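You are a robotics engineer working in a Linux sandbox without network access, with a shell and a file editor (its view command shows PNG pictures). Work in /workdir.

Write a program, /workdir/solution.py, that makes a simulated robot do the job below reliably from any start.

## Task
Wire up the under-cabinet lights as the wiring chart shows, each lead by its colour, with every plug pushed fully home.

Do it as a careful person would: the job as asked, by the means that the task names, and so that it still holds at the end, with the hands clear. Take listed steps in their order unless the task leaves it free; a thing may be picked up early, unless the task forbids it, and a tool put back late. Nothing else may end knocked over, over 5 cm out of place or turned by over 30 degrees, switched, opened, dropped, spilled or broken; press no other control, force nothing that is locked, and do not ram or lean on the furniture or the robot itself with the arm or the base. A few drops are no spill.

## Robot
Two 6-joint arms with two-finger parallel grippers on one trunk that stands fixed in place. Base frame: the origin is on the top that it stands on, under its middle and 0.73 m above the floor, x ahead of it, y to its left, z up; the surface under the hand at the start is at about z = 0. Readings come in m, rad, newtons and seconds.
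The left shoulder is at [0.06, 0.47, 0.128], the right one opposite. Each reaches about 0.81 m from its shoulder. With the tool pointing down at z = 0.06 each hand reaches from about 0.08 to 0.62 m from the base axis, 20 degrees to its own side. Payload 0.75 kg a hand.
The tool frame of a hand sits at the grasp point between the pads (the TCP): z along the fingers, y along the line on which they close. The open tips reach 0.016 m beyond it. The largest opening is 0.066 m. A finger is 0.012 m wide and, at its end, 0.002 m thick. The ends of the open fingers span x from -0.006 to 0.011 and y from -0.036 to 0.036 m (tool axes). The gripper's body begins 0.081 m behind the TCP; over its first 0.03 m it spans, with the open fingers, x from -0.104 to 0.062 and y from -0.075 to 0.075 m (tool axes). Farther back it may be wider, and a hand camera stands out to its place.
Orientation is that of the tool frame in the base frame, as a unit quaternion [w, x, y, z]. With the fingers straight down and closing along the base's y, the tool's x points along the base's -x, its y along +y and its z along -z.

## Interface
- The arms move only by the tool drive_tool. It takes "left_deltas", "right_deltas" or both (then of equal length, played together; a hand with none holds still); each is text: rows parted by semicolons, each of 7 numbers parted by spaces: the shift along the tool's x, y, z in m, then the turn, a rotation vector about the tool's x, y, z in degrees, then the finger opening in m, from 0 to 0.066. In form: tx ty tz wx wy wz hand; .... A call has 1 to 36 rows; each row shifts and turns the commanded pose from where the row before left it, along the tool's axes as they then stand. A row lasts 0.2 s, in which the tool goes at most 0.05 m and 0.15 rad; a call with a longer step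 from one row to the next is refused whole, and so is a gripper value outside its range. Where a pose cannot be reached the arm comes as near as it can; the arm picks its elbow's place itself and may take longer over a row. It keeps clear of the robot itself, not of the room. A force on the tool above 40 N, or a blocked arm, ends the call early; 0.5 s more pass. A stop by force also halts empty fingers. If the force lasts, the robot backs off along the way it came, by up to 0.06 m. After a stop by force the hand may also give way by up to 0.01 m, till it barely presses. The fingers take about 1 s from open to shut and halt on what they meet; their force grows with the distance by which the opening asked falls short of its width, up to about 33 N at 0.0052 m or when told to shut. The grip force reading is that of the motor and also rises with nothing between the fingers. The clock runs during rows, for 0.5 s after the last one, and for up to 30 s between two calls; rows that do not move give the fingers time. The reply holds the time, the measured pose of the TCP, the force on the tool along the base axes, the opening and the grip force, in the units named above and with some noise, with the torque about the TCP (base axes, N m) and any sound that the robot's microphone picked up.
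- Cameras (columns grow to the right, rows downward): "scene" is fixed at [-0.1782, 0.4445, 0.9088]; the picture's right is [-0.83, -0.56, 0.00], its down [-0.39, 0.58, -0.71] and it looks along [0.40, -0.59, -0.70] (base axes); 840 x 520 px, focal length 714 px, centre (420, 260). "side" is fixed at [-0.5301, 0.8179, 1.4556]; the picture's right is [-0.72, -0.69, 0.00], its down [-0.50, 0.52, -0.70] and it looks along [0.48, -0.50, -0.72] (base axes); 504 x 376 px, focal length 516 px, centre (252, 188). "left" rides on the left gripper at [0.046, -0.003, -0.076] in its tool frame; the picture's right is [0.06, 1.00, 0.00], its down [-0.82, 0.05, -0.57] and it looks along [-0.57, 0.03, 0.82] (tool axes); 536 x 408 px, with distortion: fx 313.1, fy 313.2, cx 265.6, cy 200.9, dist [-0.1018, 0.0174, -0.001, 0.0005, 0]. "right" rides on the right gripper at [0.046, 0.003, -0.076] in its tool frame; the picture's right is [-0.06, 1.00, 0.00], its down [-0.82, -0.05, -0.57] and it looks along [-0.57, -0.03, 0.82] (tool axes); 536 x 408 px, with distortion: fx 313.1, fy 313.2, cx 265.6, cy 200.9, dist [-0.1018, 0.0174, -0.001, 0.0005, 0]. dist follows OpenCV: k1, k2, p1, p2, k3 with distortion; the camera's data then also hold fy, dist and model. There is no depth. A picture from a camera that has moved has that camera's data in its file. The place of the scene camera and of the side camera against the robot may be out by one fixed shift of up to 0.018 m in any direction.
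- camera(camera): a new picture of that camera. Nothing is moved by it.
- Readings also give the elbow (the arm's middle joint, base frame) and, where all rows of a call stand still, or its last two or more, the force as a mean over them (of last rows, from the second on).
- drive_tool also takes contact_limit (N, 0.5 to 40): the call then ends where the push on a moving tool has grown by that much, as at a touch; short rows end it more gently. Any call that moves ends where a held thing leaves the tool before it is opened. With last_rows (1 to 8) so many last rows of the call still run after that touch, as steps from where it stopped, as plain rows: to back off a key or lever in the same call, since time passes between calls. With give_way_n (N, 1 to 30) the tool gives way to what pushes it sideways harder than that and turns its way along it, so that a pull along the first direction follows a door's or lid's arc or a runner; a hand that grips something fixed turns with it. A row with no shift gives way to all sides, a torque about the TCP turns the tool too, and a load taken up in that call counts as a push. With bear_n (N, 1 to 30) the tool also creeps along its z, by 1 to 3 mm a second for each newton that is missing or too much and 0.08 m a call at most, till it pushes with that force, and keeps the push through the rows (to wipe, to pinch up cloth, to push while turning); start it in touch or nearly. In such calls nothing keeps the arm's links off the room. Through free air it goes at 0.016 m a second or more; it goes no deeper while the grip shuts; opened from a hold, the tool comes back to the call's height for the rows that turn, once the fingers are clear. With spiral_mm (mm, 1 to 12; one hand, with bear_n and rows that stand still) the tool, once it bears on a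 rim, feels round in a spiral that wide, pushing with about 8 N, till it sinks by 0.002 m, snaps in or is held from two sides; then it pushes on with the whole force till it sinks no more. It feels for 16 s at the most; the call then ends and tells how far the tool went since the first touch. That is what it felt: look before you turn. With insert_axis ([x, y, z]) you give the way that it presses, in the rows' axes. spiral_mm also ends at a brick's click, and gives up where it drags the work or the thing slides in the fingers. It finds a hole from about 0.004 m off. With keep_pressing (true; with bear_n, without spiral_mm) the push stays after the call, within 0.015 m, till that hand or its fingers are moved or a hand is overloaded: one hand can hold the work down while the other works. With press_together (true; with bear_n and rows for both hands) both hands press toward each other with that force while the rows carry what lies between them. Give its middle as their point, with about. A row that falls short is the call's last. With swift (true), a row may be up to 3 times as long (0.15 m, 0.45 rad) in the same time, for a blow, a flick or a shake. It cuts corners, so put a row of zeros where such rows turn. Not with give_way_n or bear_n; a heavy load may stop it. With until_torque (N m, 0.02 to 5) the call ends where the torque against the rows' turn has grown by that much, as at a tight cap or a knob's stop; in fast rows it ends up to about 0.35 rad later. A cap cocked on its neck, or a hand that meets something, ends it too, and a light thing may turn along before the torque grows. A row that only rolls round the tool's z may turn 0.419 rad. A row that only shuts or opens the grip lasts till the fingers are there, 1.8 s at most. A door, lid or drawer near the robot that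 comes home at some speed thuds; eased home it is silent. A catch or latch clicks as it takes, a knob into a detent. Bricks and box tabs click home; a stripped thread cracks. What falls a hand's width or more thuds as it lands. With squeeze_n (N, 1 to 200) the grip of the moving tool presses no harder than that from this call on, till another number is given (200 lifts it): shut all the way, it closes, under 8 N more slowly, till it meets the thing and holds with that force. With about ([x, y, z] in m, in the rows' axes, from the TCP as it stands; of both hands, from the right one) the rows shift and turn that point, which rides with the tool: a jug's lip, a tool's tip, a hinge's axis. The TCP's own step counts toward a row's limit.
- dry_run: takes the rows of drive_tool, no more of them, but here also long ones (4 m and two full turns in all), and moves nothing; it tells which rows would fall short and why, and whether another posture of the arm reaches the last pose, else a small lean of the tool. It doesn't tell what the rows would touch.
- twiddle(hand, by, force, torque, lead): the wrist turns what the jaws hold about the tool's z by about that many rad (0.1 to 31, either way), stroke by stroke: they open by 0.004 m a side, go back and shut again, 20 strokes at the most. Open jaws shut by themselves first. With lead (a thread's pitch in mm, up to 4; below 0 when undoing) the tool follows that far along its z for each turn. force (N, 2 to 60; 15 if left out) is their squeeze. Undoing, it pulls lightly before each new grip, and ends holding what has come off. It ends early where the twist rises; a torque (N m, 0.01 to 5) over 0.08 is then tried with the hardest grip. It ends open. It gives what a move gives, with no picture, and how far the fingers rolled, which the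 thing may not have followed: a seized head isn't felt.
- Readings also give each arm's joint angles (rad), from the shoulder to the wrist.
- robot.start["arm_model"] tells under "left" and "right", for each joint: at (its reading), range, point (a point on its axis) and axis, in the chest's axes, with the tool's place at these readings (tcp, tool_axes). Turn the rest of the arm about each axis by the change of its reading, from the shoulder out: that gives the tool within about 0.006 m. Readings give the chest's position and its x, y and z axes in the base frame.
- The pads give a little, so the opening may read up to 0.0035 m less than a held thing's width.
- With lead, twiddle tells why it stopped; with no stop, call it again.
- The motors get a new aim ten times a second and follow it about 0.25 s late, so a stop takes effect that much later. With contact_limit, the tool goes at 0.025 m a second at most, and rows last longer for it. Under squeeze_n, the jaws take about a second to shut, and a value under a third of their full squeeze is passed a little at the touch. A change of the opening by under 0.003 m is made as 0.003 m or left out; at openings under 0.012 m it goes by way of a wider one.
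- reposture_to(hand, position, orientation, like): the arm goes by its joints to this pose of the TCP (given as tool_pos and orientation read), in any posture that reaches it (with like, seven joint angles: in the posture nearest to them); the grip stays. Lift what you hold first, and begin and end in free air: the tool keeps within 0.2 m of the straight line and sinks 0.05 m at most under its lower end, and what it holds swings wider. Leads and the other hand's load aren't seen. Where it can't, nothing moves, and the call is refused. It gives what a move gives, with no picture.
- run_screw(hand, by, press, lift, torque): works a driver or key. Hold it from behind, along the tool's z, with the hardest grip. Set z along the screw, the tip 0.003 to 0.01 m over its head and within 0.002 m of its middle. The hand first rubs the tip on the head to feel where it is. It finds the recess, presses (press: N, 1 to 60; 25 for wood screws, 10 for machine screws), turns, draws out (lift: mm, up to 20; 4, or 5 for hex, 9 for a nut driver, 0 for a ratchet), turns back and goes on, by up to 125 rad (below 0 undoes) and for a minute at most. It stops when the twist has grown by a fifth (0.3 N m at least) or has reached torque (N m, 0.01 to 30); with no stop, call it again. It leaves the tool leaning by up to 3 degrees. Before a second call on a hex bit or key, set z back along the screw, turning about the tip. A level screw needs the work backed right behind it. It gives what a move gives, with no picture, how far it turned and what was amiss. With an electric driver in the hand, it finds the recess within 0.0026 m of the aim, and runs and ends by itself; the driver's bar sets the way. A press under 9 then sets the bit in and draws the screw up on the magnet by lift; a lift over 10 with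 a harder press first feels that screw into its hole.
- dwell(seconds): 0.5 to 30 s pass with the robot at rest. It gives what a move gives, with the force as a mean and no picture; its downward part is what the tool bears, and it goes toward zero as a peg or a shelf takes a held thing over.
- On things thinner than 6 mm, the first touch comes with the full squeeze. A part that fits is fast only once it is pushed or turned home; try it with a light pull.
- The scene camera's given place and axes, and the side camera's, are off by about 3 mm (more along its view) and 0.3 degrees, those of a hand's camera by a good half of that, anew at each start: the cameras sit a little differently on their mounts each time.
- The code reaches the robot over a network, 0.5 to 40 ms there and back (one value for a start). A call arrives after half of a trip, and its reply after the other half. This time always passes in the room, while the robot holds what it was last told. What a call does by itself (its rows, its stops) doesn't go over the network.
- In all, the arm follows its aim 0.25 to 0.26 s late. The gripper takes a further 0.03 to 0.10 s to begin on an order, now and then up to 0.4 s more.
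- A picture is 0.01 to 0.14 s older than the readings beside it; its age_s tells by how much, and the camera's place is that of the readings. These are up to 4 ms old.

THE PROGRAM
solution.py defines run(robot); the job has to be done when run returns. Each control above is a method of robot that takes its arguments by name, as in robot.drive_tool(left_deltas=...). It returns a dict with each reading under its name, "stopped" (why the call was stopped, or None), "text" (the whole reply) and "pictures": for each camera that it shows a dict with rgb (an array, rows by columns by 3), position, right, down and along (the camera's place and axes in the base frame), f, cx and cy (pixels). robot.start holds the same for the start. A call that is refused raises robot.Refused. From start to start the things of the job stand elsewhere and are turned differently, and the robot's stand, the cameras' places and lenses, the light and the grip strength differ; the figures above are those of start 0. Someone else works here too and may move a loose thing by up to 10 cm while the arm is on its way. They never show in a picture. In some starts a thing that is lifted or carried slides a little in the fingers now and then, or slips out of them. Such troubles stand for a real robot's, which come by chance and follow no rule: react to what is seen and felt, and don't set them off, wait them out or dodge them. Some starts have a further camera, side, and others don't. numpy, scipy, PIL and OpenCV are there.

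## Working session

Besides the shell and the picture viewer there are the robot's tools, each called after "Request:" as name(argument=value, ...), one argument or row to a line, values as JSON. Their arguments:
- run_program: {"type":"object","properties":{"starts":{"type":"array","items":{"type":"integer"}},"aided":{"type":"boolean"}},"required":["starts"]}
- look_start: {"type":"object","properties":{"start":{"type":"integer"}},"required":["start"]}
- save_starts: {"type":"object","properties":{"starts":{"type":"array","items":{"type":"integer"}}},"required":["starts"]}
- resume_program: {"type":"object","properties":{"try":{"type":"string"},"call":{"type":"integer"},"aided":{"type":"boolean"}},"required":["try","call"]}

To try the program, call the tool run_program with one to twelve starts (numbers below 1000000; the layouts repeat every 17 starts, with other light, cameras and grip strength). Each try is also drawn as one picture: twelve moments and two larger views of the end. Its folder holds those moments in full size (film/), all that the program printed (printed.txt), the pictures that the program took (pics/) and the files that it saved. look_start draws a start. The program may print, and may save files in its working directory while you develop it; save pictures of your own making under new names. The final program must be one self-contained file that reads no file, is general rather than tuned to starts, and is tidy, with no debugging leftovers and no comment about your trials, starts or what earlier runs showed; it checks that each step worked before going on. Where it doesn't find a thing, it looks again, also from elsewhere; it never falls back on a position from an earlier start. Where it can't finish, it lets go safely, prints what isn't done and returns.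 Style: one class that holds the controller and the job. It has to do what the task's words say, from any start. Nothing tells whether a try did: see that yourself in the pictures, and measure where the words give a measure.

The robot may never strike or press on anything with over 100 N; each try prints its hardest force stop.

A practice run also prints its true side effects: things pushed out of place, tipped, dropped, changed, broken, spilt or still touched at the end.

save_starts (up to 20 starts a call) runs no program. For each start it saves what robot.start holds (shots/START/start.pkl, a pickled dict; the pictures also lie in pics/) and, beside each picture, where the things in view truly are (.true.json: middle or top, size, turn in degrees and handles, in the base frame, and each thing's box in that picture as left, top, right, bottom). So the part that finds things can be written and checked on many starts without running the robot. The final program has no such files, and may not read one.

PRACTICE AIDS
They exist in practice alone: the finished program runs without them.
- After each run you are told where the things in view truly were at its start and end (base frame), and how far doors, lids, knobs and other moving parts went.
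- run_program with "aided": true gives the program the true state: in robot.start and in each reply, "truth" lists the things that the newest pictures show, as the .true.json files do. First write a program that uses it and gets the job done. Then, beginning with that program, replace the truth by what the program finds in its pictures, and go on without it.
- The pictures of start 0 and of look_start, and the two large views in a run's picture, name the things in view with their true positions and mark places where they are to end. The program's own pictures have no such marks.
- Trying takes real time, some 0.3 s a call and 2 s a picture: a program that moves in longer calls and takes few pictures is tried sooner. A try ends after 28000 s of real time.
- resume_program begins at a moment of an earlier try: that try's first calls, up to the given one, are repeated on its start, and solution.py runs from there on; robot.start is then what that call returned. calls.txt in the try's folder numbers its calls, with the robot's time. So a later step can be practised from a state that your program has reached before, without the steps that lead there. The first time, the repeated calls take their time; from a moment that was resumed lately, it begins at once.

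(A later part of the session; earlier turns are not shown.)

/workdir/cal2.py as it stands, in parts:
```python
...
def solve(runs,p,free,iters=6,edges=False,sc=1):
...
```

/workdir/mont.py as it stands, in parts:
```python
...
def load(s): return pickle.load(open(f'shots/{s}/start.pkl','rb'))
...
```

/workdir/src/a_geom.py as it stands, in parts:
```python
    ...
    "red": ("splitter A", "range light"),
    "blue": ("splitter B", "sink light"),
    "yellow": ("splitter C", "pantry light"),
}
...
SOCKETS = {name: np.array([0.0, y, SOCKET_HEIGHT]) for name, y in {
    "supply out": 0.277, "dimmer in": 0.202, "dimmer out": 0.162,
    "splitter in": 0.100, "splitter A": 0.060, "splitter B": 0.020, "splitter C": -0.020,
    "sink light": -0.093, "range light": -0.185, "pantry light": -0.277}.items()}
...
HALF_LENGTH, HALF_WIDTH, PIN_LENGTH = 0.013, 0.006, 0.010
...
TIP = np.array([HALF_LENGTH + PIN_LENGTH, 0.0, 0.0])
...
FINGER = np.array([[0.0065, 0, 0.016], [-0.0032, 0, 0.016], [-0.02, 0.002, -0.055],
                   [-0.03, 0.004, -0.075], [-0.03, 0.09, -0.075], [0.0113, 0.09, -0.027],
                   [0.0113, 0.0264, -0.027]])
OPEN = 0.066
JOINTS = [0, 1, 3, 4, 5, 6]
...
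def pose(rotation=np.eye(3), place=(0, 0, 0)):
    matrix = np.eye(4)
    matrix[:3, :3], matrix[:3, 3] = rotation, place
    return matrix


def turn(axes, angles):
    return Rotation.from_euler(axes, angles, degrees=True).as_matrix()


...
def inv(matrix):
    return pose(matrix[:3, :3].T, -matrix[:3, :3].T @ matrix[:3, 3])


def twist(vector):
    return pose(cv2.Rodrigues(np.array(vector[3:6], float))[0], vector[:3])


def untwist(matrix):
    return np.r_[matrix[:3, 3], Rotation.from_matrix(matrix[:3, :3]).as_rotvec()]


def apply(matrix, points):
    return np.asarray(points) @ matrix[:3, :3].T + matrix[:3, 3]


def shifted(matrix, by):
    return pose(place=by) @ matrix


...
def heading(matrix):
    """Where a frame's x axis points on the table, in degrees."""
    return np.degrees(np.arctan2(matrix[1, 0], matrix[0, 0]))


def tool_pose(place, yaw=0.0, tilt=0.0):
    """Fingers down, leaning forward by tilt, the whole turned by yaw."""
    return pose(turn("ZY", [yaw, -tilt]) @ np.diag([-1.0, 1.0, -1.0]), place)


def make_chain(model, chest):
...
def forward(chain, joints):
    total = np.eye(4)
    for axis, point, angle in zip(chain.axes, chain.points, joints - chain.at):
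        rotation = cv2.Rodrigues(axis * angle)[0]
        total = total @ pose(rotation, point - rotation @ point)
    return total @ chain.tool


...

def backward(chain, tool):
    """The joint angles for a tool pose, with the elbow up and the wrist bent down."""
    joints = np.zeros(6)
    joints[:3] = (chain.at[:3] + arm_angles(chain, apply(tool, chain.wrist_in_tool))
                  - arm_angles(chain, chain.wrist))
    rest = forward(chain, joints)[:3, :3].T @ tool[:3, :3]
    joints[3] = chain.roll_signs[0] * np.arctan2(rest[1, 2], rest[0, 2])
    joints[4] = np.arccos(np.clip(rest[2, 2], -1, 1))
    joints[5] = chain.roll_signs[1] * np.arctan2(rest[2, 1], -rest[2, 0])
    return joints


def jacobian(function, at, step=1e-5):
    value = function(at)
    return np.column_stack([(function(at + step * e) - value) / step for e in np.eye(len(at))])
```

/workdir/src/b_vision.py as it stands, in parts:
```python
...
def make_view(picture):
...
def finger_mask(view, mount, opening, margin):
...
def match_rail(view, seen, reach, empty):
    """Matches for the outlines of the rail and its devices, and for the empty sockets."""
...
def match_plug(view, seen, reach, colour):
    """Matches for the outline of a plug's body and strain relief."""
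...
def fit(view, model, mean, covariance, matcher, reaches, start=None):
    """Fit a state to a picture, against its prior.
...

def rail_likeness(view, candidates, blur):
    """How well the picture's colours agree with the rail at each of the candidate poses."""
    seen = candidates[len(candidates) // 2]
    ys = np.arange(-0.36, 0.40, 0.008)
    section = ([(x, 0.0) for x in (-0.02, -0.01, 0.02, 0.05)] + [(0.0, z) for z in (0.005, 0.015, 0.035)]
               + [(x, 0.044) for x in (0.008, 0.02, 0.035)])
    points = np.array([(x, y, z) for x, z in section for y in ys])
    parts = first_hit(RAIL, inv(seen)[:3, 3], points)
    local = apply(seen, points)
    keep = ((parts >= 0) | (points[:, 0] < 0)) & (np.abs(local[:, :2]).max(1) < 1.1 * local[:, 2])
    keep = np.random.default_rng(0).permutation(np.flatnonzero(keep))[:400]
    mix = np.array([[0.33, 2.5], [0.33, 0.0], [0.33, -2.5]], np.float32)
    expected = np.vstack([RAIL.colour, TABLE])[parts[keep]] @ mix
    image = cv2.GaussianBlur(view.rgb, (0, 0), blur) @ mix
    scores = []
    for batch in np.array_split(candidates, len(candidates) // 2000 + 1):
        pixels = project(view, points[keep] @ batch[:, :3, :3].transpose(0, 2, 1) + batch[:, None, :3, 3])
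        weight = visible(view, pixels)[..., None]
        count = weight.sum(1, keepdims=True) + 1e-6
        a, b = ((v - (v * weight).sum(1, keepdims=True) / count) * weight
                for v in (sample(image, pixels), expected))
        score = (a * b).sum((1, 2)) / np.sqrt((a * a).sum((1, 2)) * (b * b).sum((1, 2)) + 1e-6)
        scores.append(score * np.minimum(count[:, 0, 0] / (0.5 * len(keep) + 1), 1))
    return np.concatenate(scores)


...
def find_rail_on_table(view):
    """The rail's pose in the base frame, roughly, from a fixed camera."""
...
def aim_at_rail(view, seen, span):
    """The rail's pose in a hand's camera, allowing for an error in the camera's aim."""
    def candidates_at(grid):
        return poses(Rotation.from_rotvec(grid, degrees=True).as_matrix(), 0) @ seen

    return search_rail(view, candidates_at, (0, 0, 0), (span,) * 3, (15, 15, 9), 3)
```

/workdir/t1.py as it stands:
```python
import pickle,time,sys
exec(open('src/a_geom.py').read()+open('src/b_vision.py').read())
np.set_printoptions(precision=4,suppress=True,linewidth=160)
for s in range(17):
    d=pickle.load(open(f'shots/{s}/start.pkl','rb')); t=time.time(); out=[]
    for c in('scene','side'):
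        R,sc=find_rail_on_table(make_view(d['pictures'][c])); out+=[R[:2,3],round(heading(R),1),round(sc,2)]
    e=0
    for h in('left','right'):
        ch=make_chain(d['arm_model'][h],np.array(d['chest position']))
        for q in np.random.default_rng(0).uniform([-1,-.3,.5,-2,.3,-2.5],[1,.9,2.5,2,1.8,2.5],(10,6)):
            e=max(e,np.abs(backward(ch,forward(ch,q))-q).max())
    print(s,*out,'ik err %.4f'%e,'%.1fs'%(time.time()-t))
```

```bash
cd /workdir && cat > src/c_control.py <<'EOF'


# ---------------------------------------------------------------- the controller and the job

class Trouble(Exception):
    """A step did not work."""


# An arm's calibration: the base's x, y, z and yaw in the rail's frame, the joints' fixed
# offsets, the camera's error on its mount and the joints' play, which changes as they move.
BASE, OFFSET, MOUNT, PLAY = slice(0, 4), slice(4, 10), slice(10, 16), slice(16, 22)
SPREAD = np.r_[0.02, 0.02, 0.002, np.radians([2.0, 0.7, 0.7, 0.7, 3.5, 3.5, 3.5]),
               0.002, 0.002, 0.002, np.radians([0.25] * 3), np.radians([0.3] * 6)]


class Wiring:
    def __init__(self, robot):
        self.robot = robot
        self.now = robot.start
        self.arms = {name: self.make_arm(name) for name in ("right", "left")}
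        self.filled = {}

    # ------------------------------------------------------------ the arms

    def make_arm(self, name):
        start = self.robot.start
        arm = Record(name=name, opening=OPEN, lag=np.zeros((2, 6)), calibrated=False,
                     chain=make_chain(start["arm_model"][name], np.array(start["chest position"])),
                     state=np.zeros(len(SPREAD)), covariance=np.diag(SPREAD ** 2))
        self.take_readings(arm)
        arm.command, arm.joints_at_look = arm.read, arm.joints
        arm.mount = inv(arm.read) @ make_view(start["pictures"][name]).given
        return arm

    def take_readings(self, arm):
        w, x, y, z = self.now[arm.name + "_orientation"]
        arm.read = pose(Rotation.from_quat([x, y, z, w]).as_matrix(), self.now[arm.name + "_tool_pos"])
        arm.joints = np.array(self.now[arm.name + "_joint angles"])[JOINTS]
        arm.force = np.array(self.now[arm.name + "_force"])
        arm.gap = self.now[arm.name + "_opening"]

    @staticmethod
    def base(state):
        return twist(np.r_[state[:3], 0, 0, state[3]])

    def tool(self, arm, state=None):
        """Where the hand truly is."""
        state = arm.state if state is None else state
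        return (self.base(state) @ forward(arm.chain, arm.joints + state[OFFSET] + state[PLAY])
                @ inv(forward(arm.chain, arm.joints)) @ arm.read)

    def mount(self, arm, state=None):
        return arm.mount @ twist((arm.state if state is None else state)[MOUNT])

    def joints_for(self, arm, tool):
        """The joint readings at which the hand is truly at that pose."""
        return (backward(arm.chain, inv(self.base(arm.state)) @ tool)
                - arm.state[OFFSET] - arm.state[PLAY])

    @staticmethod
    def room(arm, joints):
        """How far the joints are from their stops, a straight elbow and a straight wrist."""
        low, high = arm.chain.range.T
        return min((joints - low).min(), (high - joints).min(), joints[2] - 0.3, joints[4] - 0.2)

    def drive(self, arm, path, opening=None, **options):
        """Command the poses of the path, one a row; gives why it was stopped, if it was."""
        arm.opening = arm.opening if opening is None else opening
        for first in range(0, len(path), 36):
            rows = []
            for target in path[first:first + 36]:
                step = untwist(inv(arm.command) @ target)
                rows.append(" ".join("%.6f" % v for v in (*step[:3], *np.degrees(step[3:]), arm.opening)))
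                arm.command = target
            self.now = self.robot.drive_tool(**{arm.name + "_deltas": ";".join(rows)}, **options)
            self.take_readings(arm)
            if self.now["stopped"] or "out of reach" in self.now["text"]:
                arm.command = arm.read
                return self.now["stopped"] or "out of reach"
        return None

    def route(self, arm, start, goal, step=0.04):
        """Rows from one commanded pose to another: straight if the arm allows, else by its joints."""
        change = untwist(inv(start) @ goal)
        count = int(max(np.linalg.norm(change[:3]) / step, np.linalg.norm(change[3:]) / 0.13)) + 1
        path = [start @ twist(change * k / count) for k in range(count + 1)]
        joints = np.array([backward(arm.chain, target) for target in path])
        if (np.abs(np.diff(joints, axis=0)).max() < 0.3
                and all(self.room(arm, between) > -0.08 for between in joints[1:-1])):
            return path[1:]
        while True:
            path = [start] + [forward(arm.chain, between)
                              for between in np.linspace(joints[0], joints[-1], count + 1)[1:-1]] + [goal]
            steps = np.array([untwist(inv(a) @ b) for a, b in zip(path, path[1:])])
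            if (np.linalg.norm(steps.reshape(-1, 2, 3), axis=2) <= [step, 0.13]).all():
                return path[1:]
            count += 1

    def aim(self, arm, tool):
        """The command that brings the hand to a pose, allowing for the joints' friction."""
        goal, present = self.joints_for(arm, tool), backward(arm.chain, arm.read)
        held = backward(arm.chain, arm.command) - present
        lag = np.where(goal > present, arm.lag[1], arm.lag[0])
        return forward(arm.chain, goal + np.where(np.abs(goal - present) < 0.001, held, lag))

    def move(self, arm, *tools, opening=None, step=0.04, **options):
        """Move the hand through the poses, and learn how far its joints trail their commands."""
        before, path = backward(arm.chain, arm.read), [arm.command]
        for tool in tools[:-1]:
            path += self.route(arm, path[-1], forward(arm.chain, self.joints_for(arm, tool)), step)
        path += self.route(arm, path[-1], self.aim(arm, tools[-1]), step)
        stopped = self.drive(arm, path[1:] + path[-1:], opening, **options)
        if not stopped:
            command, after = backward(arm.chain, arm.command), backward(arm.chain, arm.read)
            for joint, (moved, lag) in enumerate(zip(after - before, np.clip(command - after, -0.04, 0.04))):
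                if abs(moved) > 0.0015 and len(tools) == 1:
                    arm.lag[int(moved > 0), joint] = lag
                arm.lag[:, joint] = min(arm.lag[0, joint], lag), max(arm.lag[1, joint], lag)
        return stopped

    def settle(self, arm, tool, tolerance=0.001, tries=5):
        for _ in range(tries):
            error = untwist(inv(tool) @ self.tool(arm))
            if np.linalg.norm(error[:3]) < tolerance and np.linalg.norm(error[3:]) < 0.02:
                return
            self.move(arm, tool)

    def grip(self, arm, opening):
        self.drive(arm, [arm.command] * 2, opening)

    # ------------------------------------------------------------ looking

    def find_rail(self):
        """Place both arms roughly against the rail, from the fixed cameras."""
        found = [find_rail_on_table(make_view(picture))
                 for name, picture in self.robot.start["pictures"].items() if name not in self.arms]
        rail, _ = max(found, key=lambda result: result[1])
        for arm in self.arms.values():
            arm.state[BASE] = np.r_[inv(rail)[:3, 3], -np.radians(heading(rail))]

    def look(self, arm):
        """A picture from the hand; what it shows of the rail corrects the arm's calibration."""
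        view = make_view(self.robot.camera(camera=arm.name)["pictures"][arm.name])
        arm.read = view.given @ inv(arm.mount)
        view.hidden = finger_mask(view, self.mount(arm), arm.gap, 7)
        kept = np.ones(len(SPREAD))
        kept[PLAY] = 0.9 * np.exp(-np.abs(arm.joints - arm.joints_at_look).max() / 0.2)
        arm.joints_at_look = arm.joints
        arm.state = kept * arm.state
        arm.covariance = np.outer(kept, kept) * arm.covariance + np.diag((1 - kept ** 2) * SPREAD ** 2)

        def model(state):
            return inv(self.tool(arm, state) @ self.mount(arm, state))

        def matcher(seen, reach):
            return match_rail(view, seen, reach, [name for name in SOCKETS if name not in self.filled])

        start, reaches = None, (8, 4, 2)
        if not arm.calibrated:
            rough, _ = aim_at_rail(view, model(arm.state), 12)
            start, reaches = state_for(model, rough, arm.state, arm.covariance), (14, 10, 8, 6, 4, 2)
        result = fit(view, model, arm.state, arm.covariance, matcher, reaches, start)
        view.located = result.share > 0.5 and result.support > 20 and result.surprise < 7
        if view.located:
            arm.state, arm.covariance, arm.calibrated = result.state, result.covariance, True
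        view.pose, view.result = inv(model(arm.state)), result
        return view
EOF
python3 - <<'EOF'
import re
p='src/a_geom.py'; s=open(p).read()
s=s.replace('''    joints[5] = chain.roll_signs[1] * np.arctan2(rest[2, 1], -rest[2, 0])
    return joints
''','''    joints[5] = chain.roll_signs[1] * np.arctan2(rest[2, 1], -rest[2, 0])
    return joints
''')
s=s.replace('''def backward(chain, tool):
    """The joint angles for a tool pose, with the elbow up and the wrist bent down."""
''','''def backward(chain, tool):
    """The joint angles for a tool pose, with the elbow up and the wrist bent down."""
    joints = ideal_backward(chain, tool)
    return 2 * joints - ideal_backward(chain, forward(chain, joints))


def ideal_backward(chain, tool):
''')
open(p,'w').write(s)
p='src/b_vision.py'; s=open(p).read()
s=s.replace('''def rail_likeness(''','''def state_for(model, seen, mean, covariance):
    """The likeliest state that gives a pose."""
    state = mean
    for _ in range(3):
        slope = jacobian(lambda s: untwist(inv(seen) @ model(s)), state)
        miss = untwist(inv(seen) @ model(state)) + slope @ (mean - state)
        state = mean - covariance @ slope.T @ np.linalg.solve(slope @ covariance @ slope.T + 1e-8 * np.eye(6), miss)
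    return state


def rail_likeness(''')
open(p,'w').write(s)
EOF
cat > lib.py <<'EOF'
# dev: loads the program's sources as a module namespace
import pickle,time,sys,glob,os
for _f in sorted(glob.glob('/workdir/src/[a-y]_*.py')): exec(compile(open(_f).read(),_f,'exec'))
np.set_printoptions(precision=4,suppress=True,linewidth=170)
def draw(view,res=None,scale=2,label=None,rot=True):
    im=cv2.resize(np.ascontiguousarray(view.rgb[:,:,::-1]).astype(np.uint8),None,fx=scale,fy=scale,interpolation=cv2.INTER_CUBIC)
    for r in ([] if res is None else res if isinstance(res,list) else [res]):
        for row,a in zip(r.rows,r.agree):
            p=tuple(((row[3:5]+.5)*scale-.5).round().astype(int)); cv2.circle(im,p,4 if row[7]>10 else 1,(0,255,0) if a else (0,0,255),1)
    if rot: im=np.ascontiguousarray(im[::-1,::-1])
    if label is not None: cv2.putText(im,str(label),(5,20),0,.6,(0,255,255),2)
    return im
def sheet(ims,name='v/s.png',cols=3):
    h=max(i.shape[0] for i in ims); w=max(i.shape[1] for i in ims); cols=min(cols,len(ims))
    S=np.zeros(((len(ims)+cols-1)//cols*h,cols*w,3),np.uint8)
    for k,i in enumerate(ims): S[k//cols*h:k//cols*h+i.shape[0],k%cols*w:k%cols*w+i.shape[1]]=i
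    cv2.imwrite(name,S)
EOF
cat > t2.py <<'EOF'
from lib import *
import vis
BA=pickle.load(open('ba2.pkl','rb'))
for run in sys.argv[1:]:
    L=pickle.load(open(f'runs/{run}/log.pkl','rb')); F={f['i']:f for f in BA[run][0]}
    rb=Record(start=L[0][2]); w=Wiring(rb); w.find_rail(); ims=[]
    for i,e in enumerate(L):
        if e[0]=='drive_tool':
            w.now=e[2]
            for a in w.arms.values(): w.take_readings(a)
        if e[0]=='camera' and e[1]['camera'] in w.arms:
            arm=w.arms[e[1]['camera']]; rb.camera=lambda camera:e[2]; t=time.time()
            pre=w.tool(arm)
            v=w.look(arm); r=v.result
            d=untwist(inv(F[i]['C'])@v.pose) if i in F else np.zeros(6)
            print(run,i,arm.name,v.located,'share %.2f sup %3.0f sur %.1f socks %d'%(r.share,r.support,r.surprise,(r.rows[:,7]>10).sum()//2),'jump',((w.tool(arm)-pre)[:3,3]*1e3).round(1),'vs ref',(d[:3]*1e3).round(1),np.degrees(d[3:]).round(2),'%.2fs'%(time.time()-t))
            ims.append(draw(v,r,1,i))
    for a in w.arms.values(): print(a.state[BASE],np.degrees(a.state[OFFSET]).round(2),a.state[MOUNT])
    sheet(ims[:12],cols=3)
EOF
python3 t1.py | head -3; python3 t2.py 003_start5
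```

```text
0 [ 0.4725 -0.245 ] 0.0 0.77 [ 0.4762 -0.245 ] 0.0 0.7 ik err 0.0000 3.2s
1 [ 0.465 -0.245] -0.0 0.71 [ 0.4575 -0.24  ] 0.0 0.73 ik err 0.0000 2.7s
2 [ 0.4725 -0.235 ] -0.0 0.74 [ 0.4613 -0.245 ] 1.0 0.7 ik err 0.0000 2.6s
003_start5 2 right True share 0.82 sup 238 sur 1.8 socks 0 jump [ 10.5 -10.1  -1.7] vs ref [0.7 0.7 0.5] [ 0.12 -0.08 -0.02] 0.41s
003_start5 4 right True share 0.92 sup 284 sur 2.1 socks 4 jump [-2.3  4.   2.1] vs ref [-0.4 -0.2  0. ] [-0.03  0.09  0.01] 0.09s
003_start5 6 right True share 0.89 sup 335 sur 0.9 socks 6 jump [-1.9  0.4 -1.8] vs ref [-0.1  0.8  0.3] [ 0.19  0.01 -0.02] 0.10s
003_start5 8 right True share 0.83 sup 207 sur 1.7 socks 4 jump [-1.3 -2.1  1.5] vs ref [ 0.2 -1.  -0.1] [-0.27 -0.08 -0.02] 0.07s
003_start5 10 right True share 0.92 sup 305 sur 3.9 socks 7 jump [-0.3  8.1  0.7] vs ref [-0.8 -0.9 -0.3] [-0.29  0.18  0.07] 0.10s
003_start5 12 right True share 0.88 sup 274 sur 1.6 socks 6 jump [-2.6 -0.9 -1.6] vs ref [-0.2 -0.3  0.2] [-0.04  0.05  0.02] 0.08s
003_start5 14 right True share 0.86 sup 249 sur 1.4 socks 5 jump [-2.  -0.6 -1.3] vs ref [0.1 0.1 0.2] [ 0.06 -0.01 -0.  ] 0.07s
003_start5 16 right True share 0.90 sup 226 sur 2.6 socks 4 jump [-0.9  1.9 -0.2] vs ref [-0.3  0.2  0.1] [0.08 0.07 0.04] 0.07s
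003_start5 18 right True share 0.87 sup 126 sur 1.7 socks 2 jump [-2.2 -2.2 -0.9] vs ref [-0.7 -0.2  0.3] [-0.02  0.2   0.08] 0.06s
003_start5 20 right True share 0.80 sup  71 sur 1.5 socks 1 jump [-0.1 -2.1  1.3] vs ref [0.2 0.4 0.7] [ 0.19 -0.04 -0.05] 0.06s
003_start5 22 right True share 0.79 sup  72 sur 1.3 socks 1 jump [-0.1 -0.9 -0.3] vs ref [ 0.8  0.1 -0. ] [ 0.05 -0.28 -0.  ] 0.06s
003_start5 24 right True share 0.85 sup  72 sur 1.6 socks 1 jump [ 0.1 -0.9 -0.3] vs ref [ 1.7 -0.3  1. ] [-0.03 -0.59 -0.03] 0.06s
003_start5 26 right True share 0.79 sup  79 sur 1.1 socks 1 jump [-1.3  1.5  0.7] vs ref [ 1.1  0.6 -0.4] [ 0.19 -0.42 -0.09] 0.05s
003_start5 28 right True share 0.82 sup 105 sur 0.4 socks 2 jump [ 0.5  0.8 -0.3] vs ref [1.1 0.3 0.2] [ 0.12 -0.42 -0.05] 0.07s
003_start5 30 right True share 0.64 sup  94 sur 2.2 socks 2 jump [-0.2 -2.4  1. ] vs ref [1.7 0.3 0.2] [ 0.14 -0.66 -0.06] 0.06s
003_start5 32 right True share 0.65 sup  88 sur 1.5 socks 2 jump [-0.2  0.7 -1.3] vs ref [1.5 0.5 0.2] [ 0.2  -0.59 -0.03] 0.06s
003_start5 34 right True share 0.70 sup  75 sur 1.0 socks 1 jump [-2.5  3.9  0.7] vs ref [ 0.5 -0.6  0.2] [-0.22 -0.22  0.01] 0.05s
003_start5 36 right True share 0.65 sup  28 sur 0.6 socks 0 jump [ 0.3 -0.8  0.4] vs ref [-4.6  0.6  0.8] [-0.07 -0.45 -0.09] 0.06s
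003_start5 38 right True share 0.78 sup 107 sur 1.8 socks 2 jump [-0.8  4.2  0.5] vs ref [-0.5 -0.7  0.4] [-0.24  0.19  0.07] 0.06s
003_start5 40 right True share 0.69 sup 102 sur 2.0 socks 2 jump [-1.2  0.9 -1.2] vs ref [-0.6 -0.5  0.3] [-0.17  0.25  0.1 ] 0.06s
003_start5 42 right True share 0.65 sup  93 sur 2.1 socks 2 jump [-1.9  0.4 -1. ] vs ref [-0.5 -0.4  0.2] [-0.07  0.2   0.13] 0.06s
003_start5 44 right True share 0.70 sup  74 sur 1.1 socks 1 jump [-1.8 -3.1 -0.3] vs ref [ 0.5 -0.3  0.1] [-0.02 -0.17 -0.27] 0.06s
003_start5 46 right True share 0.72 sup  76 sur 0.6 socks 1 jump [-0.3 -0.   0.3] vs ref [0. 0. 0.] [0. 0. 0.] 0.06s
003_start5 48 right True share 0.69 sup  96 sur 2.7 socks 2 jump [-1.5 -1.   0.5] vs ref [0. 0. 0.] [0. 0. 0.] 0.06s
003_start5 50 right True share 0.71 sup  98 sur 1.1 socks 2 jump [0.3 0.7 0.1] vs ref [0. 0. 0.] [0. 0. 0.] 0.06s
003_start5 52 right True share 0.59 sup  58 sur 0.9 socks 1 jump [-0.3 -0.6 -0.8] vs ref [0. 0. 0.] [0. 0. 0.] 0.06s
003_start5 54 right False share 0.30 sup  36 sur 0.8 socks 1 jump [-0.2  0.7  0.6] vs ref [0. 0. 0.] [0. 0. 0.] 0.06s
003_start5 56 right True share 0.75 sup  48 sur 1.6 socks 1 jump [-1.5  1.3 -1. ] vs ref [0. 0. 0.] [0. 0. 0.] 0.06s
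003_start5 59 right True share 0.87 sup  53 sur 1.1 socks 1 jump [ 0.8 -0.   1. ] vs ref [0. 0. 0.] [0. 0. 0.] 0.06s
003_start5 62 right False share 0.61 sup  20 sur 0.9 socks 0 jump [ 0.2  0.  -0.1] vs ref [0. 0. 0.] [0. 0. 0.] 0.06s
003_start5 65 right True share 0.80 sup  56 sur 0.6 socks 1 jump [-0.6 -0.3  0.3] vs ref [0. 0. 0.] [0. 0. 0.] 0.06s
003_start5 68 right True share 0.73 sup  48 sur 0.5 socks 1 jump [-0.1  0.5 -0.3] vs ref [0. 0. 0.] [0. 0. 0.] 0.06s
003_start5 71 right True share 0.68 sup  49 sur 0.4 socks 1 jump [-0.2 -0.3  0. ] vs ref [0. 0. 0.] [0. 0. 0.] 0.05s
003_start5 74 right False share 0.55 sup  17 sur 0.8 socks 0 jump [-0.1  0.1 -0.3] vs ref [0. 0. 0.] [0. 0. 0.] 0.05s
003_start5 78 left True share 0.86 sup 163 sur 1.6 socks 2 jump [ 7.5  2.1 -3.3] vs ref [-0.5  0.2 -0.5] [0.01 0.12 0.02] 0.46s
003_start5 80 left True share 0.90 sup 174 sur 0.5 socks 3 jump [-0.  -0.7  0.1] vs ref [ 0.5 -0.4 -0.1] [-0.11 -0.13 -0.06] 0.06s
003_start5 82 left True share 0.89 sup 111 sur 1.1 socks 2 jump [ 0.  -1.7  0.6] vs ref [ 0.5 -0.1  0.2] [-0.01 -0.21 -0.  ] 0.06s
003_start5 84 left True share 0.77 sup  73 sur 1.0 socks 1 jump [ 2.1  3.7 -3.2] vs ref [-0.6  0.5 -0.8] [0.19 0.28 0.06] 0.05s
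003_start5 86 left True share 0.73 sup  78 sur 0.7 socks 1 jump [ 0.4 -2.1  1. ] vs ref [ 0.4  0.5 -0.7] [ 0.19 -0.08  0.04] 0.05s
003_start5 88 left True share 0.88 sup  80 sur 2.0 socks 1 jump [ 1.1 -0.6  0. ] vs ref [-0.7  0.6 -0.2] [0.21 0.24 0.05] 0.06s
[-0.4518  0.2295 -0.0004 -0.0094] [-0.19 -0.12 -0.13  2.79 -0.41  1.84] [ 0.0002 -0.0005  0.0015  0.0046 -0.0002 -0.0001]
[-0.4496  0.2369 -0.0004  0.0074] [-0.22  0.17 -0.35  2.42  2.12  2.32] [ 0.0003  0.0002  0.0008  0.0002 -0.0002 -0.0005]
```

```bash
cd /workdir && mkdir -p dev && cat > dev/logger.py <<'EOF'


import pickle, time
np.set_printoptions(precision=4, suppress=True, linewidth=170)
LOG = open('log.txt', 'w')
def say(*a):
    print(*a, file=LOG, flush=True)
class Logger:
    def __init__(s, robot):
        s.r = robot; s.start = robot.start; s.Refused = robot.Refused; s.f = open('calls.pkl', 'wb'); s.n = 0; s.truth = robot.start.get('truth')
        pickle.dump(('start', {}, robot.start), s.f)
    def __getattr__(s, name):
        def call(**k):
            o = getattr(s.r, name)(**k); s.n += 1
            pickle.dump((name, k, o), s.f); s.f.flush()
            if o.get('truth'): s.truth = o['truth']
            extra = [l for l in o['text'].split('\n') if not l.startswith(('left_', 'right_', 'chest', 'clock', 'left joints allow', 'right joints allow'))]
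            if name != 'camera' and (extra or o['stopped']): say('   call', s.n, name, {a: b for a, b in k.items() if 'deltas' not in a}, o['stopped'], extra)
            return o
        return call
EOF
cat > build.py <<'EOF'
import sys,glob
s=''.join(open(f).read() for f in sorted(glob.glob('src/[a-y]_*.py')))
if len(sys.argv)>1: s+=open('dev/logger.py').read()+open(sys.argv[1]).read()
else: s+=open('src/z_run.py').read()
open('solution.py','w').write(s); compile(s,'solution.py','exec')
EOF
cat >> lib.py <<'EOF'
def calls(run):
    f=open(glob.glob(f'/workdir/runs/{run}*')[0]+'/calls.pkl','rb'); L=[]
    while True:
        try: L.append(pickle.load(f))
        except EOFError: return L
def pic(L,i,scale=1,crop=None):
    c,p=list(L[i][2]['pictures'].items())[0]; im=p['rgb'][:,:,::-1]
    if c in('left','right'): im=im[::-1,::-1]
    if crop: im=im[crop[1]:crop[3],crop[0]:crop[2]]
    im=cv2.resize(np.ascontiguousarray(im),None,fx=scale,fy=scale,interpolation=cv2.INTER_CUBIC if scale>1 else cv2.INTER_AREA)
    cv2.putText(im,str(i),(5,20),0,.6,(0,255,255),2); return im
EOF
cat > pv.py <<'EOF'
# python3 pv.py RUN "range(a,b)" scale cols [crop]
from lib import *
L=calls(sys.argv[1]); sel=eval(sys.argv[2]); sc=float(sys.argv[3]); cols=int(sys.argv[4]); crop=eval(sys.argv[5]) if len(sys.argv)>5 else None
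I=[i for i in sel if 0<i<len(L) and L[i][0]=='camera']; print(I)
sheet([pic(L,i,sc,crop) for i in I],cols=cols)
EOF
cat >> src/a_geom.py <<'EOF'


def grasp(tilt, along=0.0, clearance=0.0):
    """The hand's pose in a lying plug's frame, with the finger ends just over the table."""
    sin, cos = np.sin(np.radians(tilt)), np.cos(np.radians(tilt))
    height = clearance - HALF_WIDTH + FINGER[0, 2] * cos + FINGER[0, 0] * sin
    return tool_pose((along + 0.0017 / cos - height * sin / cos, 0, height), 0, tilt)


def lying(x, y, yaw):
    return pose(turn("z", yaw), (x, y, HALF_WIDTH))
EOF
cat > dev/e1.py <<'EOF'
def run(robot):
    r=Logger(robot); w=Wiring(r); w.find_rail(); arm=w.arms['right']
    def look(tag=''):
        v=w.look(arm); x=v.result
        say(r.n,'look',tag,v.located,'share %.2f sup %.0f sur %.1f socks %d'%(x.share,x.support,x.surprise,(x.rows[:,7]>10).sum()//2)); return v
    def mv(T,tag='',**k):
        s=w.move(arm,*T,**k) if isinstance(T,list) else w.move(arm,T,**k); T=T[-1] if isinstance(T,list) else T
        d=w.tool(arm)@inv(T); say(r.n,'move',tag,s,'err',((w.tool(arm)-T)[:3,3]*1e3).round(1),np.degrees(untwist(d)[3:]).round(1),'F',arm.force,'gap',arm.gap,'lag',(arm.lag*1e3).round().astype(int).tolist())
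    def settle(T,tag='',n=4,tol=0.0008):
        for i in range(n):
            if np.linalg.norm((w.tool(arm)-T)[:3,3])<tol: break
            mv(T,tag)
    for T in (tool_pose((-.08,-.15,.2),0,15),tool_pose((-.08,.1,.2),0,20),tool_pose((-.07,.03,.11),0,35)):
        mv(T); look()
    def truth(colour):
        r.camera(camera='scene'); out=[]
        for t in r.truth:
            if t['name']==colour+' plug':
                P=w.base(arm.state)@pose(turn('z',t['turn']+90),t['middle']); out.append(P)
        return sorted(out,key=lambda P:-P[1,3])
    def infit(v,colour,mean):
        cov=np.diag(np.r_[.003,.002,.003,.01,.04,.01]**2); M=inv(w.mount(arm))@mean
        v.hidden=finger_mask(v,w.mount(arm),arm.gap,1)*0
        res=fit(v,lambda s:M@twist(s),np.zeros(6),cov,lambda seen,reach:match_plug(v,seen,reach,colour),(10,6,4,2))
        say('   in hand',(res.state[:3]*1e3).round(1),np.degrees(res.state[3:]).round(1),'share %.2f sup %.0f'%(res.share,res.support))
        return mean@twist(res.state)
    say(r.start['truth'][0])
    for colour,k,socket,method in (('blue',0,'splitter B','spiral'),('blue',1,'sink light','plain'),('yellow',0,'splitter C','bear'),('yellow',1,'pantry light','spiral')):
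        tilt=25 if socket!='pantry light' else 15
        Ps=truth(colour); say(colour,[(P[:3,3],round(heading(P))) for P in Ps]); P=Ps[0] if k==0 else min(Ps,key=lambda P:P[2,3])
        G=grasp(tilt)
        mv([shifted(w.tool(arm),[0,0,max(0,.09-w.tool(arm)[2,3])]),shifted(P@G,[0,0,.07]),shifted(P@G,[0,0,.025])],'hover',opening=0.04)
        v=look('hover')
        x0=np.r_[P[:2,3],heading(P)]
        res=fit(v,lambda s:inv(v.pose)@lying(*s),x0,np.diag([.01,.01,10])**2,lambda seen,reach:match_plug(v,seen,reach,colour),(16,10,6,4,2))
        say('   plug',res.state-x0,res.share,res.support); P=lying(*res.state)
        mv(shifted(P@G,[0,0,.015]),'low',opening=0.026); settle(shifted(P@G,[0,0,.015]),'low',2,.0015)
        mv(P@G,'down',step=.01); settle(P@G,'down',2,.0015); look('down')
        w.grip(arm,0); say('gap',arm.gap,w.now['right_gripper_force']); v=look('gripped'); held=infit(v,colour,inv(G))
        S=pose(place=SOCKETS[socket]-TIP)
        mv([shifted(w.tool(arm),[0,0,.05]),shifted(S@inv(held),[-.02,0,.03]),shifted(S@inv(held),[-.012,0,0])],'carry',step=.025)
        for d in (.006,.003):
            v=look('pre'); held=infit(v,colour,held)
            T=shifted(S@inv(held),[-d,0,0]); mv(T,'align'); settle(T,'align')
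        v=look('pre'); held=infit(v,colour,held); say('   tip',(apply(w.tool(arm)@held,TIP)-SOCKETS[socket])*1e3)
        ax=w.tool(arm)[0,:3]
        def rep(s): say(r.n,method,s,'tip',((apply(w.tool(arm)@held,TIP)-SOCKETS[socket])*1e3).round(1),'F',arm.force,'gap',arm.gap)
        if method=='spiral':
            rep(w.drive(arm,[arm.command]*3,bear_n=25,spiral_mm=4,insert_axis=[float(a) for a in ax]))
        elif method=='bear':
            for f in (8,16,25): rep(w.drive(arm,[arm.command]*6,bear_n=f,insert_axis=[float(a) for a in ax]))
        else:
            for i in range(9):
                s=w.drive(arm,[arm.command@pose(place=ax*.003)]*2); rep(s)
                if s: break
        v=look('in'); held=infit(v,colour,held); rep('after')
        w.filled[socket]=colour
        w.grip(arm,.026); rep('opened'); look('open'); arm.command=arm.command
        mv(shifted(w.tool(arm),[-.005,0,.04]),'up',step=.015,opening=.03); w.grip(arm,.05); look('up')
    r.camera(camera='scene')
EOF
python3 - <<'EOF'
import pickle
print(pickle.load(open('/workdir/runs/003_start0/log.pkl','rb'))[0][2]['truth'][:3])
EOF
```

```text
[{'name': 'black lead', 'centre': [0.325, -0.023, 0.003], 'corners': [[0.393, -0.013, 0.006], [0.284, -0.009, 0.002], [0.279, -0.036, 0.002], [0.362, -0.055, 0.006]], 'top_z': 0.006}, {'name': 'black plug', 'centre': [0.41, -0.026, 0.006], 'size': [0.012, 0.012, 0.046], 'yaw': -127.0, 'tilt': 90, 'foot_top_z': [0.0, 0.012]}, {'name': 'black plug', 'centre': [0.379, -0.068, 0.006], 'size': [0.012, 0.012, 0.046], 'yaw': -127.0, 'tilt': 90, 'foot_top_z': [0.0, 0.012]}]
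```

```bash
cd /workdir && sed -i "s/t\['turn'\]+90),t\['middle'\]/t['yaw']+90),t['centre']/" dev/e1.py && python3 build.py dev/e1.py && python3 -c "
import pickle
for t in pickle.load(open('/workdir/runs/003_start0/log.pkl','rb'))[0][2]['truth']: print(t)"
```

```text
{'name': 'black lead', 'centre': [0.325, -0.023, 0.003], 'corners': [[0.393, -0.013, 0.006], [0.284, -0.009, 0.002], [0.279, -0.036, 0.002], [0.362, -0.055, 0.006]], 'top_z': 0.006}
{'name': 'black plug', 'centre': [0.41, -0.026, 0.006], 'size': [0.012, 0.012, 0.046], 'yaw': -127.0, 'tilt': 90, 'foot_top_z': [0.0, 0.012]}
{'name': 'black plug', 'centre': [0.379, -0.068, 0.006], 'size': [0.012, 0.012, 0.046], 'yaw': -127.0, 'tilt': 90, 'foot_top_z': [0.0, 0.012]}
{'name': 'white lead', 'centre': [0.236, 0.062, 0.003], 'corners': [[0.297, 0.066, 0.006], [0.209, 0.095, 0.002], [0.194, 0.062, 0.002], [0.278, 0.018, 0.006]], 'top_z': 0.006}
{'name': 'white plug', 'centre': [0.317, 0.058, 0.006], 'size': [0.012, 0.012, 0.046], 'yaw': -112.0, 'tilt': 90, 'foot_top_z': [0.0, 0.012]}
{'name': 'white plug', 'centre': [0.298, 0.01, 0.006], 'size': [0.012, 0.012, 0.046], 'yaw': -112.0, 'tilt': 90, 'foot_top_z': [0.0, 0.012]}
{'name': 'red lead', 'centre': [0.261, -0.553, 0.002], 'corners': [[0.353, -0.546, 0.006], [0.335, -0.497, 0.006], [0.189, -0.563, 0.002], [0.198, -0.595, 0.002]], 'top_z': 0.006}
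{'name': 'red plug', 'centre': [0.355, -0.49, 0.006], 'size': [0.012, 0.012, 0.046], 'yaw': -69.0, 'tilt': 90, 'foot_top_z': [0.0, 0.012]}
{'name': 'red plug', 'centre': [0.373, -0.538, 0.006], 'size': [0.012, 0.012, 0.046], 'yaw': -69.0, 'tilt': 90, 'foot_top_z': [0.0, 0.012]}
{'name': 'blue lead', 'centre': [0.3, -0.232, 0.002], 'corners': [[0.394, -0.247, 0.006], [0.38, -0.197, 0.006], [0.233, -0.216, 0.002], [0.236, -0.257, 0.002]], 'top_z': 0.006}
{'name': 'blue plug', 'centre': [0.4, -0.191, 0.006], 'size': [0.012, 0.012, 0.046], 'yaw': -74.0, 'tilt': 90, 'foot_top_z': [0.0, 0.012]}
{'name': 'blue plug', 'centre': [0.414, -0.241, 0.006], 'size': [0.012, 0.012, 0.046], 'yaw': -74.0, 'tilt': 90, 'foot_top_z': [0.0, 0.012]}
{'name': 'yellow lead', 'centre': [0.209, -0.288, 0.002], 'corners': [[0.3, -0.275, 0.006], [0.147, -0.258, 0.002], [0.14, -0.301, 0.002], [0.293, -0.327, 0.006]], 'top_z': 0.006}
{'name': 'yellow plug', 'centre': [0.321, -0.278, 0.006], 'size': [0.012, 0.012, 0.046], 'yaw': -98.0, 'tilt': 90, 'foot_top_z': [0.0, 0.012]}
{'name': 'yellow plug', 'centre': [0.314, -0.33, 0.006], 'size': [0.012, 0.012, 0.046], 'yaw': -98.0, 'tilt': 90, 'foot_top_z': [0.0, 0.012]}
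{'name': 'hot water header', 'centre': [0.409, 0.527, 0.026], 'size': [0.232, 0.03, 0.051], 'yaw': -90.0, 'tilt': 0, 'foot_top_z': [0.0, 0.051]}
```

Request:
run_program(
  starts=[0],
  aided=true,
)

```text
start 0: the program ran to its end; ended at 128 s after 123 calls; force stops 1, the hardest at 40 N; side effects: none; picture: runs/004_start0/film.png
truly, at the start (base frame, m): black lead middle [0.325, -0.023, 0.003]; black plug middle [0.41, -0.026, 0.006], turned -127.0 degrees; black plug middle [0.379, -0.068, 0.006], turned -127.0 degrees; white lead middle [0.236, 0.062, 0.003]; white plug middle [0.317, 0.058, 0.006], turned -112.0 degrees; white plug middle [0.298, 0.01, 0.006], turned -112.0 degrees; red lead middle [0.261, -0.553, 0.002]; red plug middle [0.355, -0.49, 0.006], turned -69.0 degrees; red plug middle [0.373, -0.538, 0.006], turned -69.0 degrees; blue lead middle [0.3, -0.232, 0.002]; blue plug middle [0.4, -0.191, 0.006], turned -74.0 degrees; blue plug middle [0.414, -0.241, 0.006], turned -74.0 degrees; yellow lead middle [0.209, -0.288, 0.002]; yellow plug middle [0.321, -0.278, 0.006], turned -98.0 degrees; yellow plug middle [0.314, -0.33, 0.006], turned -98.0 degrees; hot water header middle [0.409, 0.527, 0.026], turned -90.0 degrees
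truly, at the end (base frame, m): black lead middle [0.325, -0.023, 0.003]; black plug middle [0.41, -0.026, 0.006], turned -127.0 degrees; black plug middle [0.379, -0.068, 0.006], turned -127.0 degrees; white lead middle [0.236, 0.062, 0.003]; white plug middle [0.317, 0.058, 0.006], turned -112.0 degrees; white plug middle [0.298, 0.01, 0.006], turned -112.0 degrees; red lead middle [0.261, -0.553, 0.002]; red plug middle [0.355, -0.49, 0.006], turned -69.0 degrees; red plug middle [0.373, -0.538, 0.006], turned -69.0 degrees; blue lead middle [0.335, -0.26, 0.012]; blue plug middle [0.441, -0.212, 0.026], turned -90.0 degrees; blue plug middle [0.441, -0.325, 0.026], turned -91.0 degrees; yellow lead middle [0.354, -0.379, 0.013]; yellow plug middle [0.441, -0.252, 0.026], turned -90.0 degrees; yellow plug middle [0.437, -0.509, 0.027], turned -91.0 degrees; hot water header middle [0.409, 0.527, 0.026], turned -90.0 degrees
```

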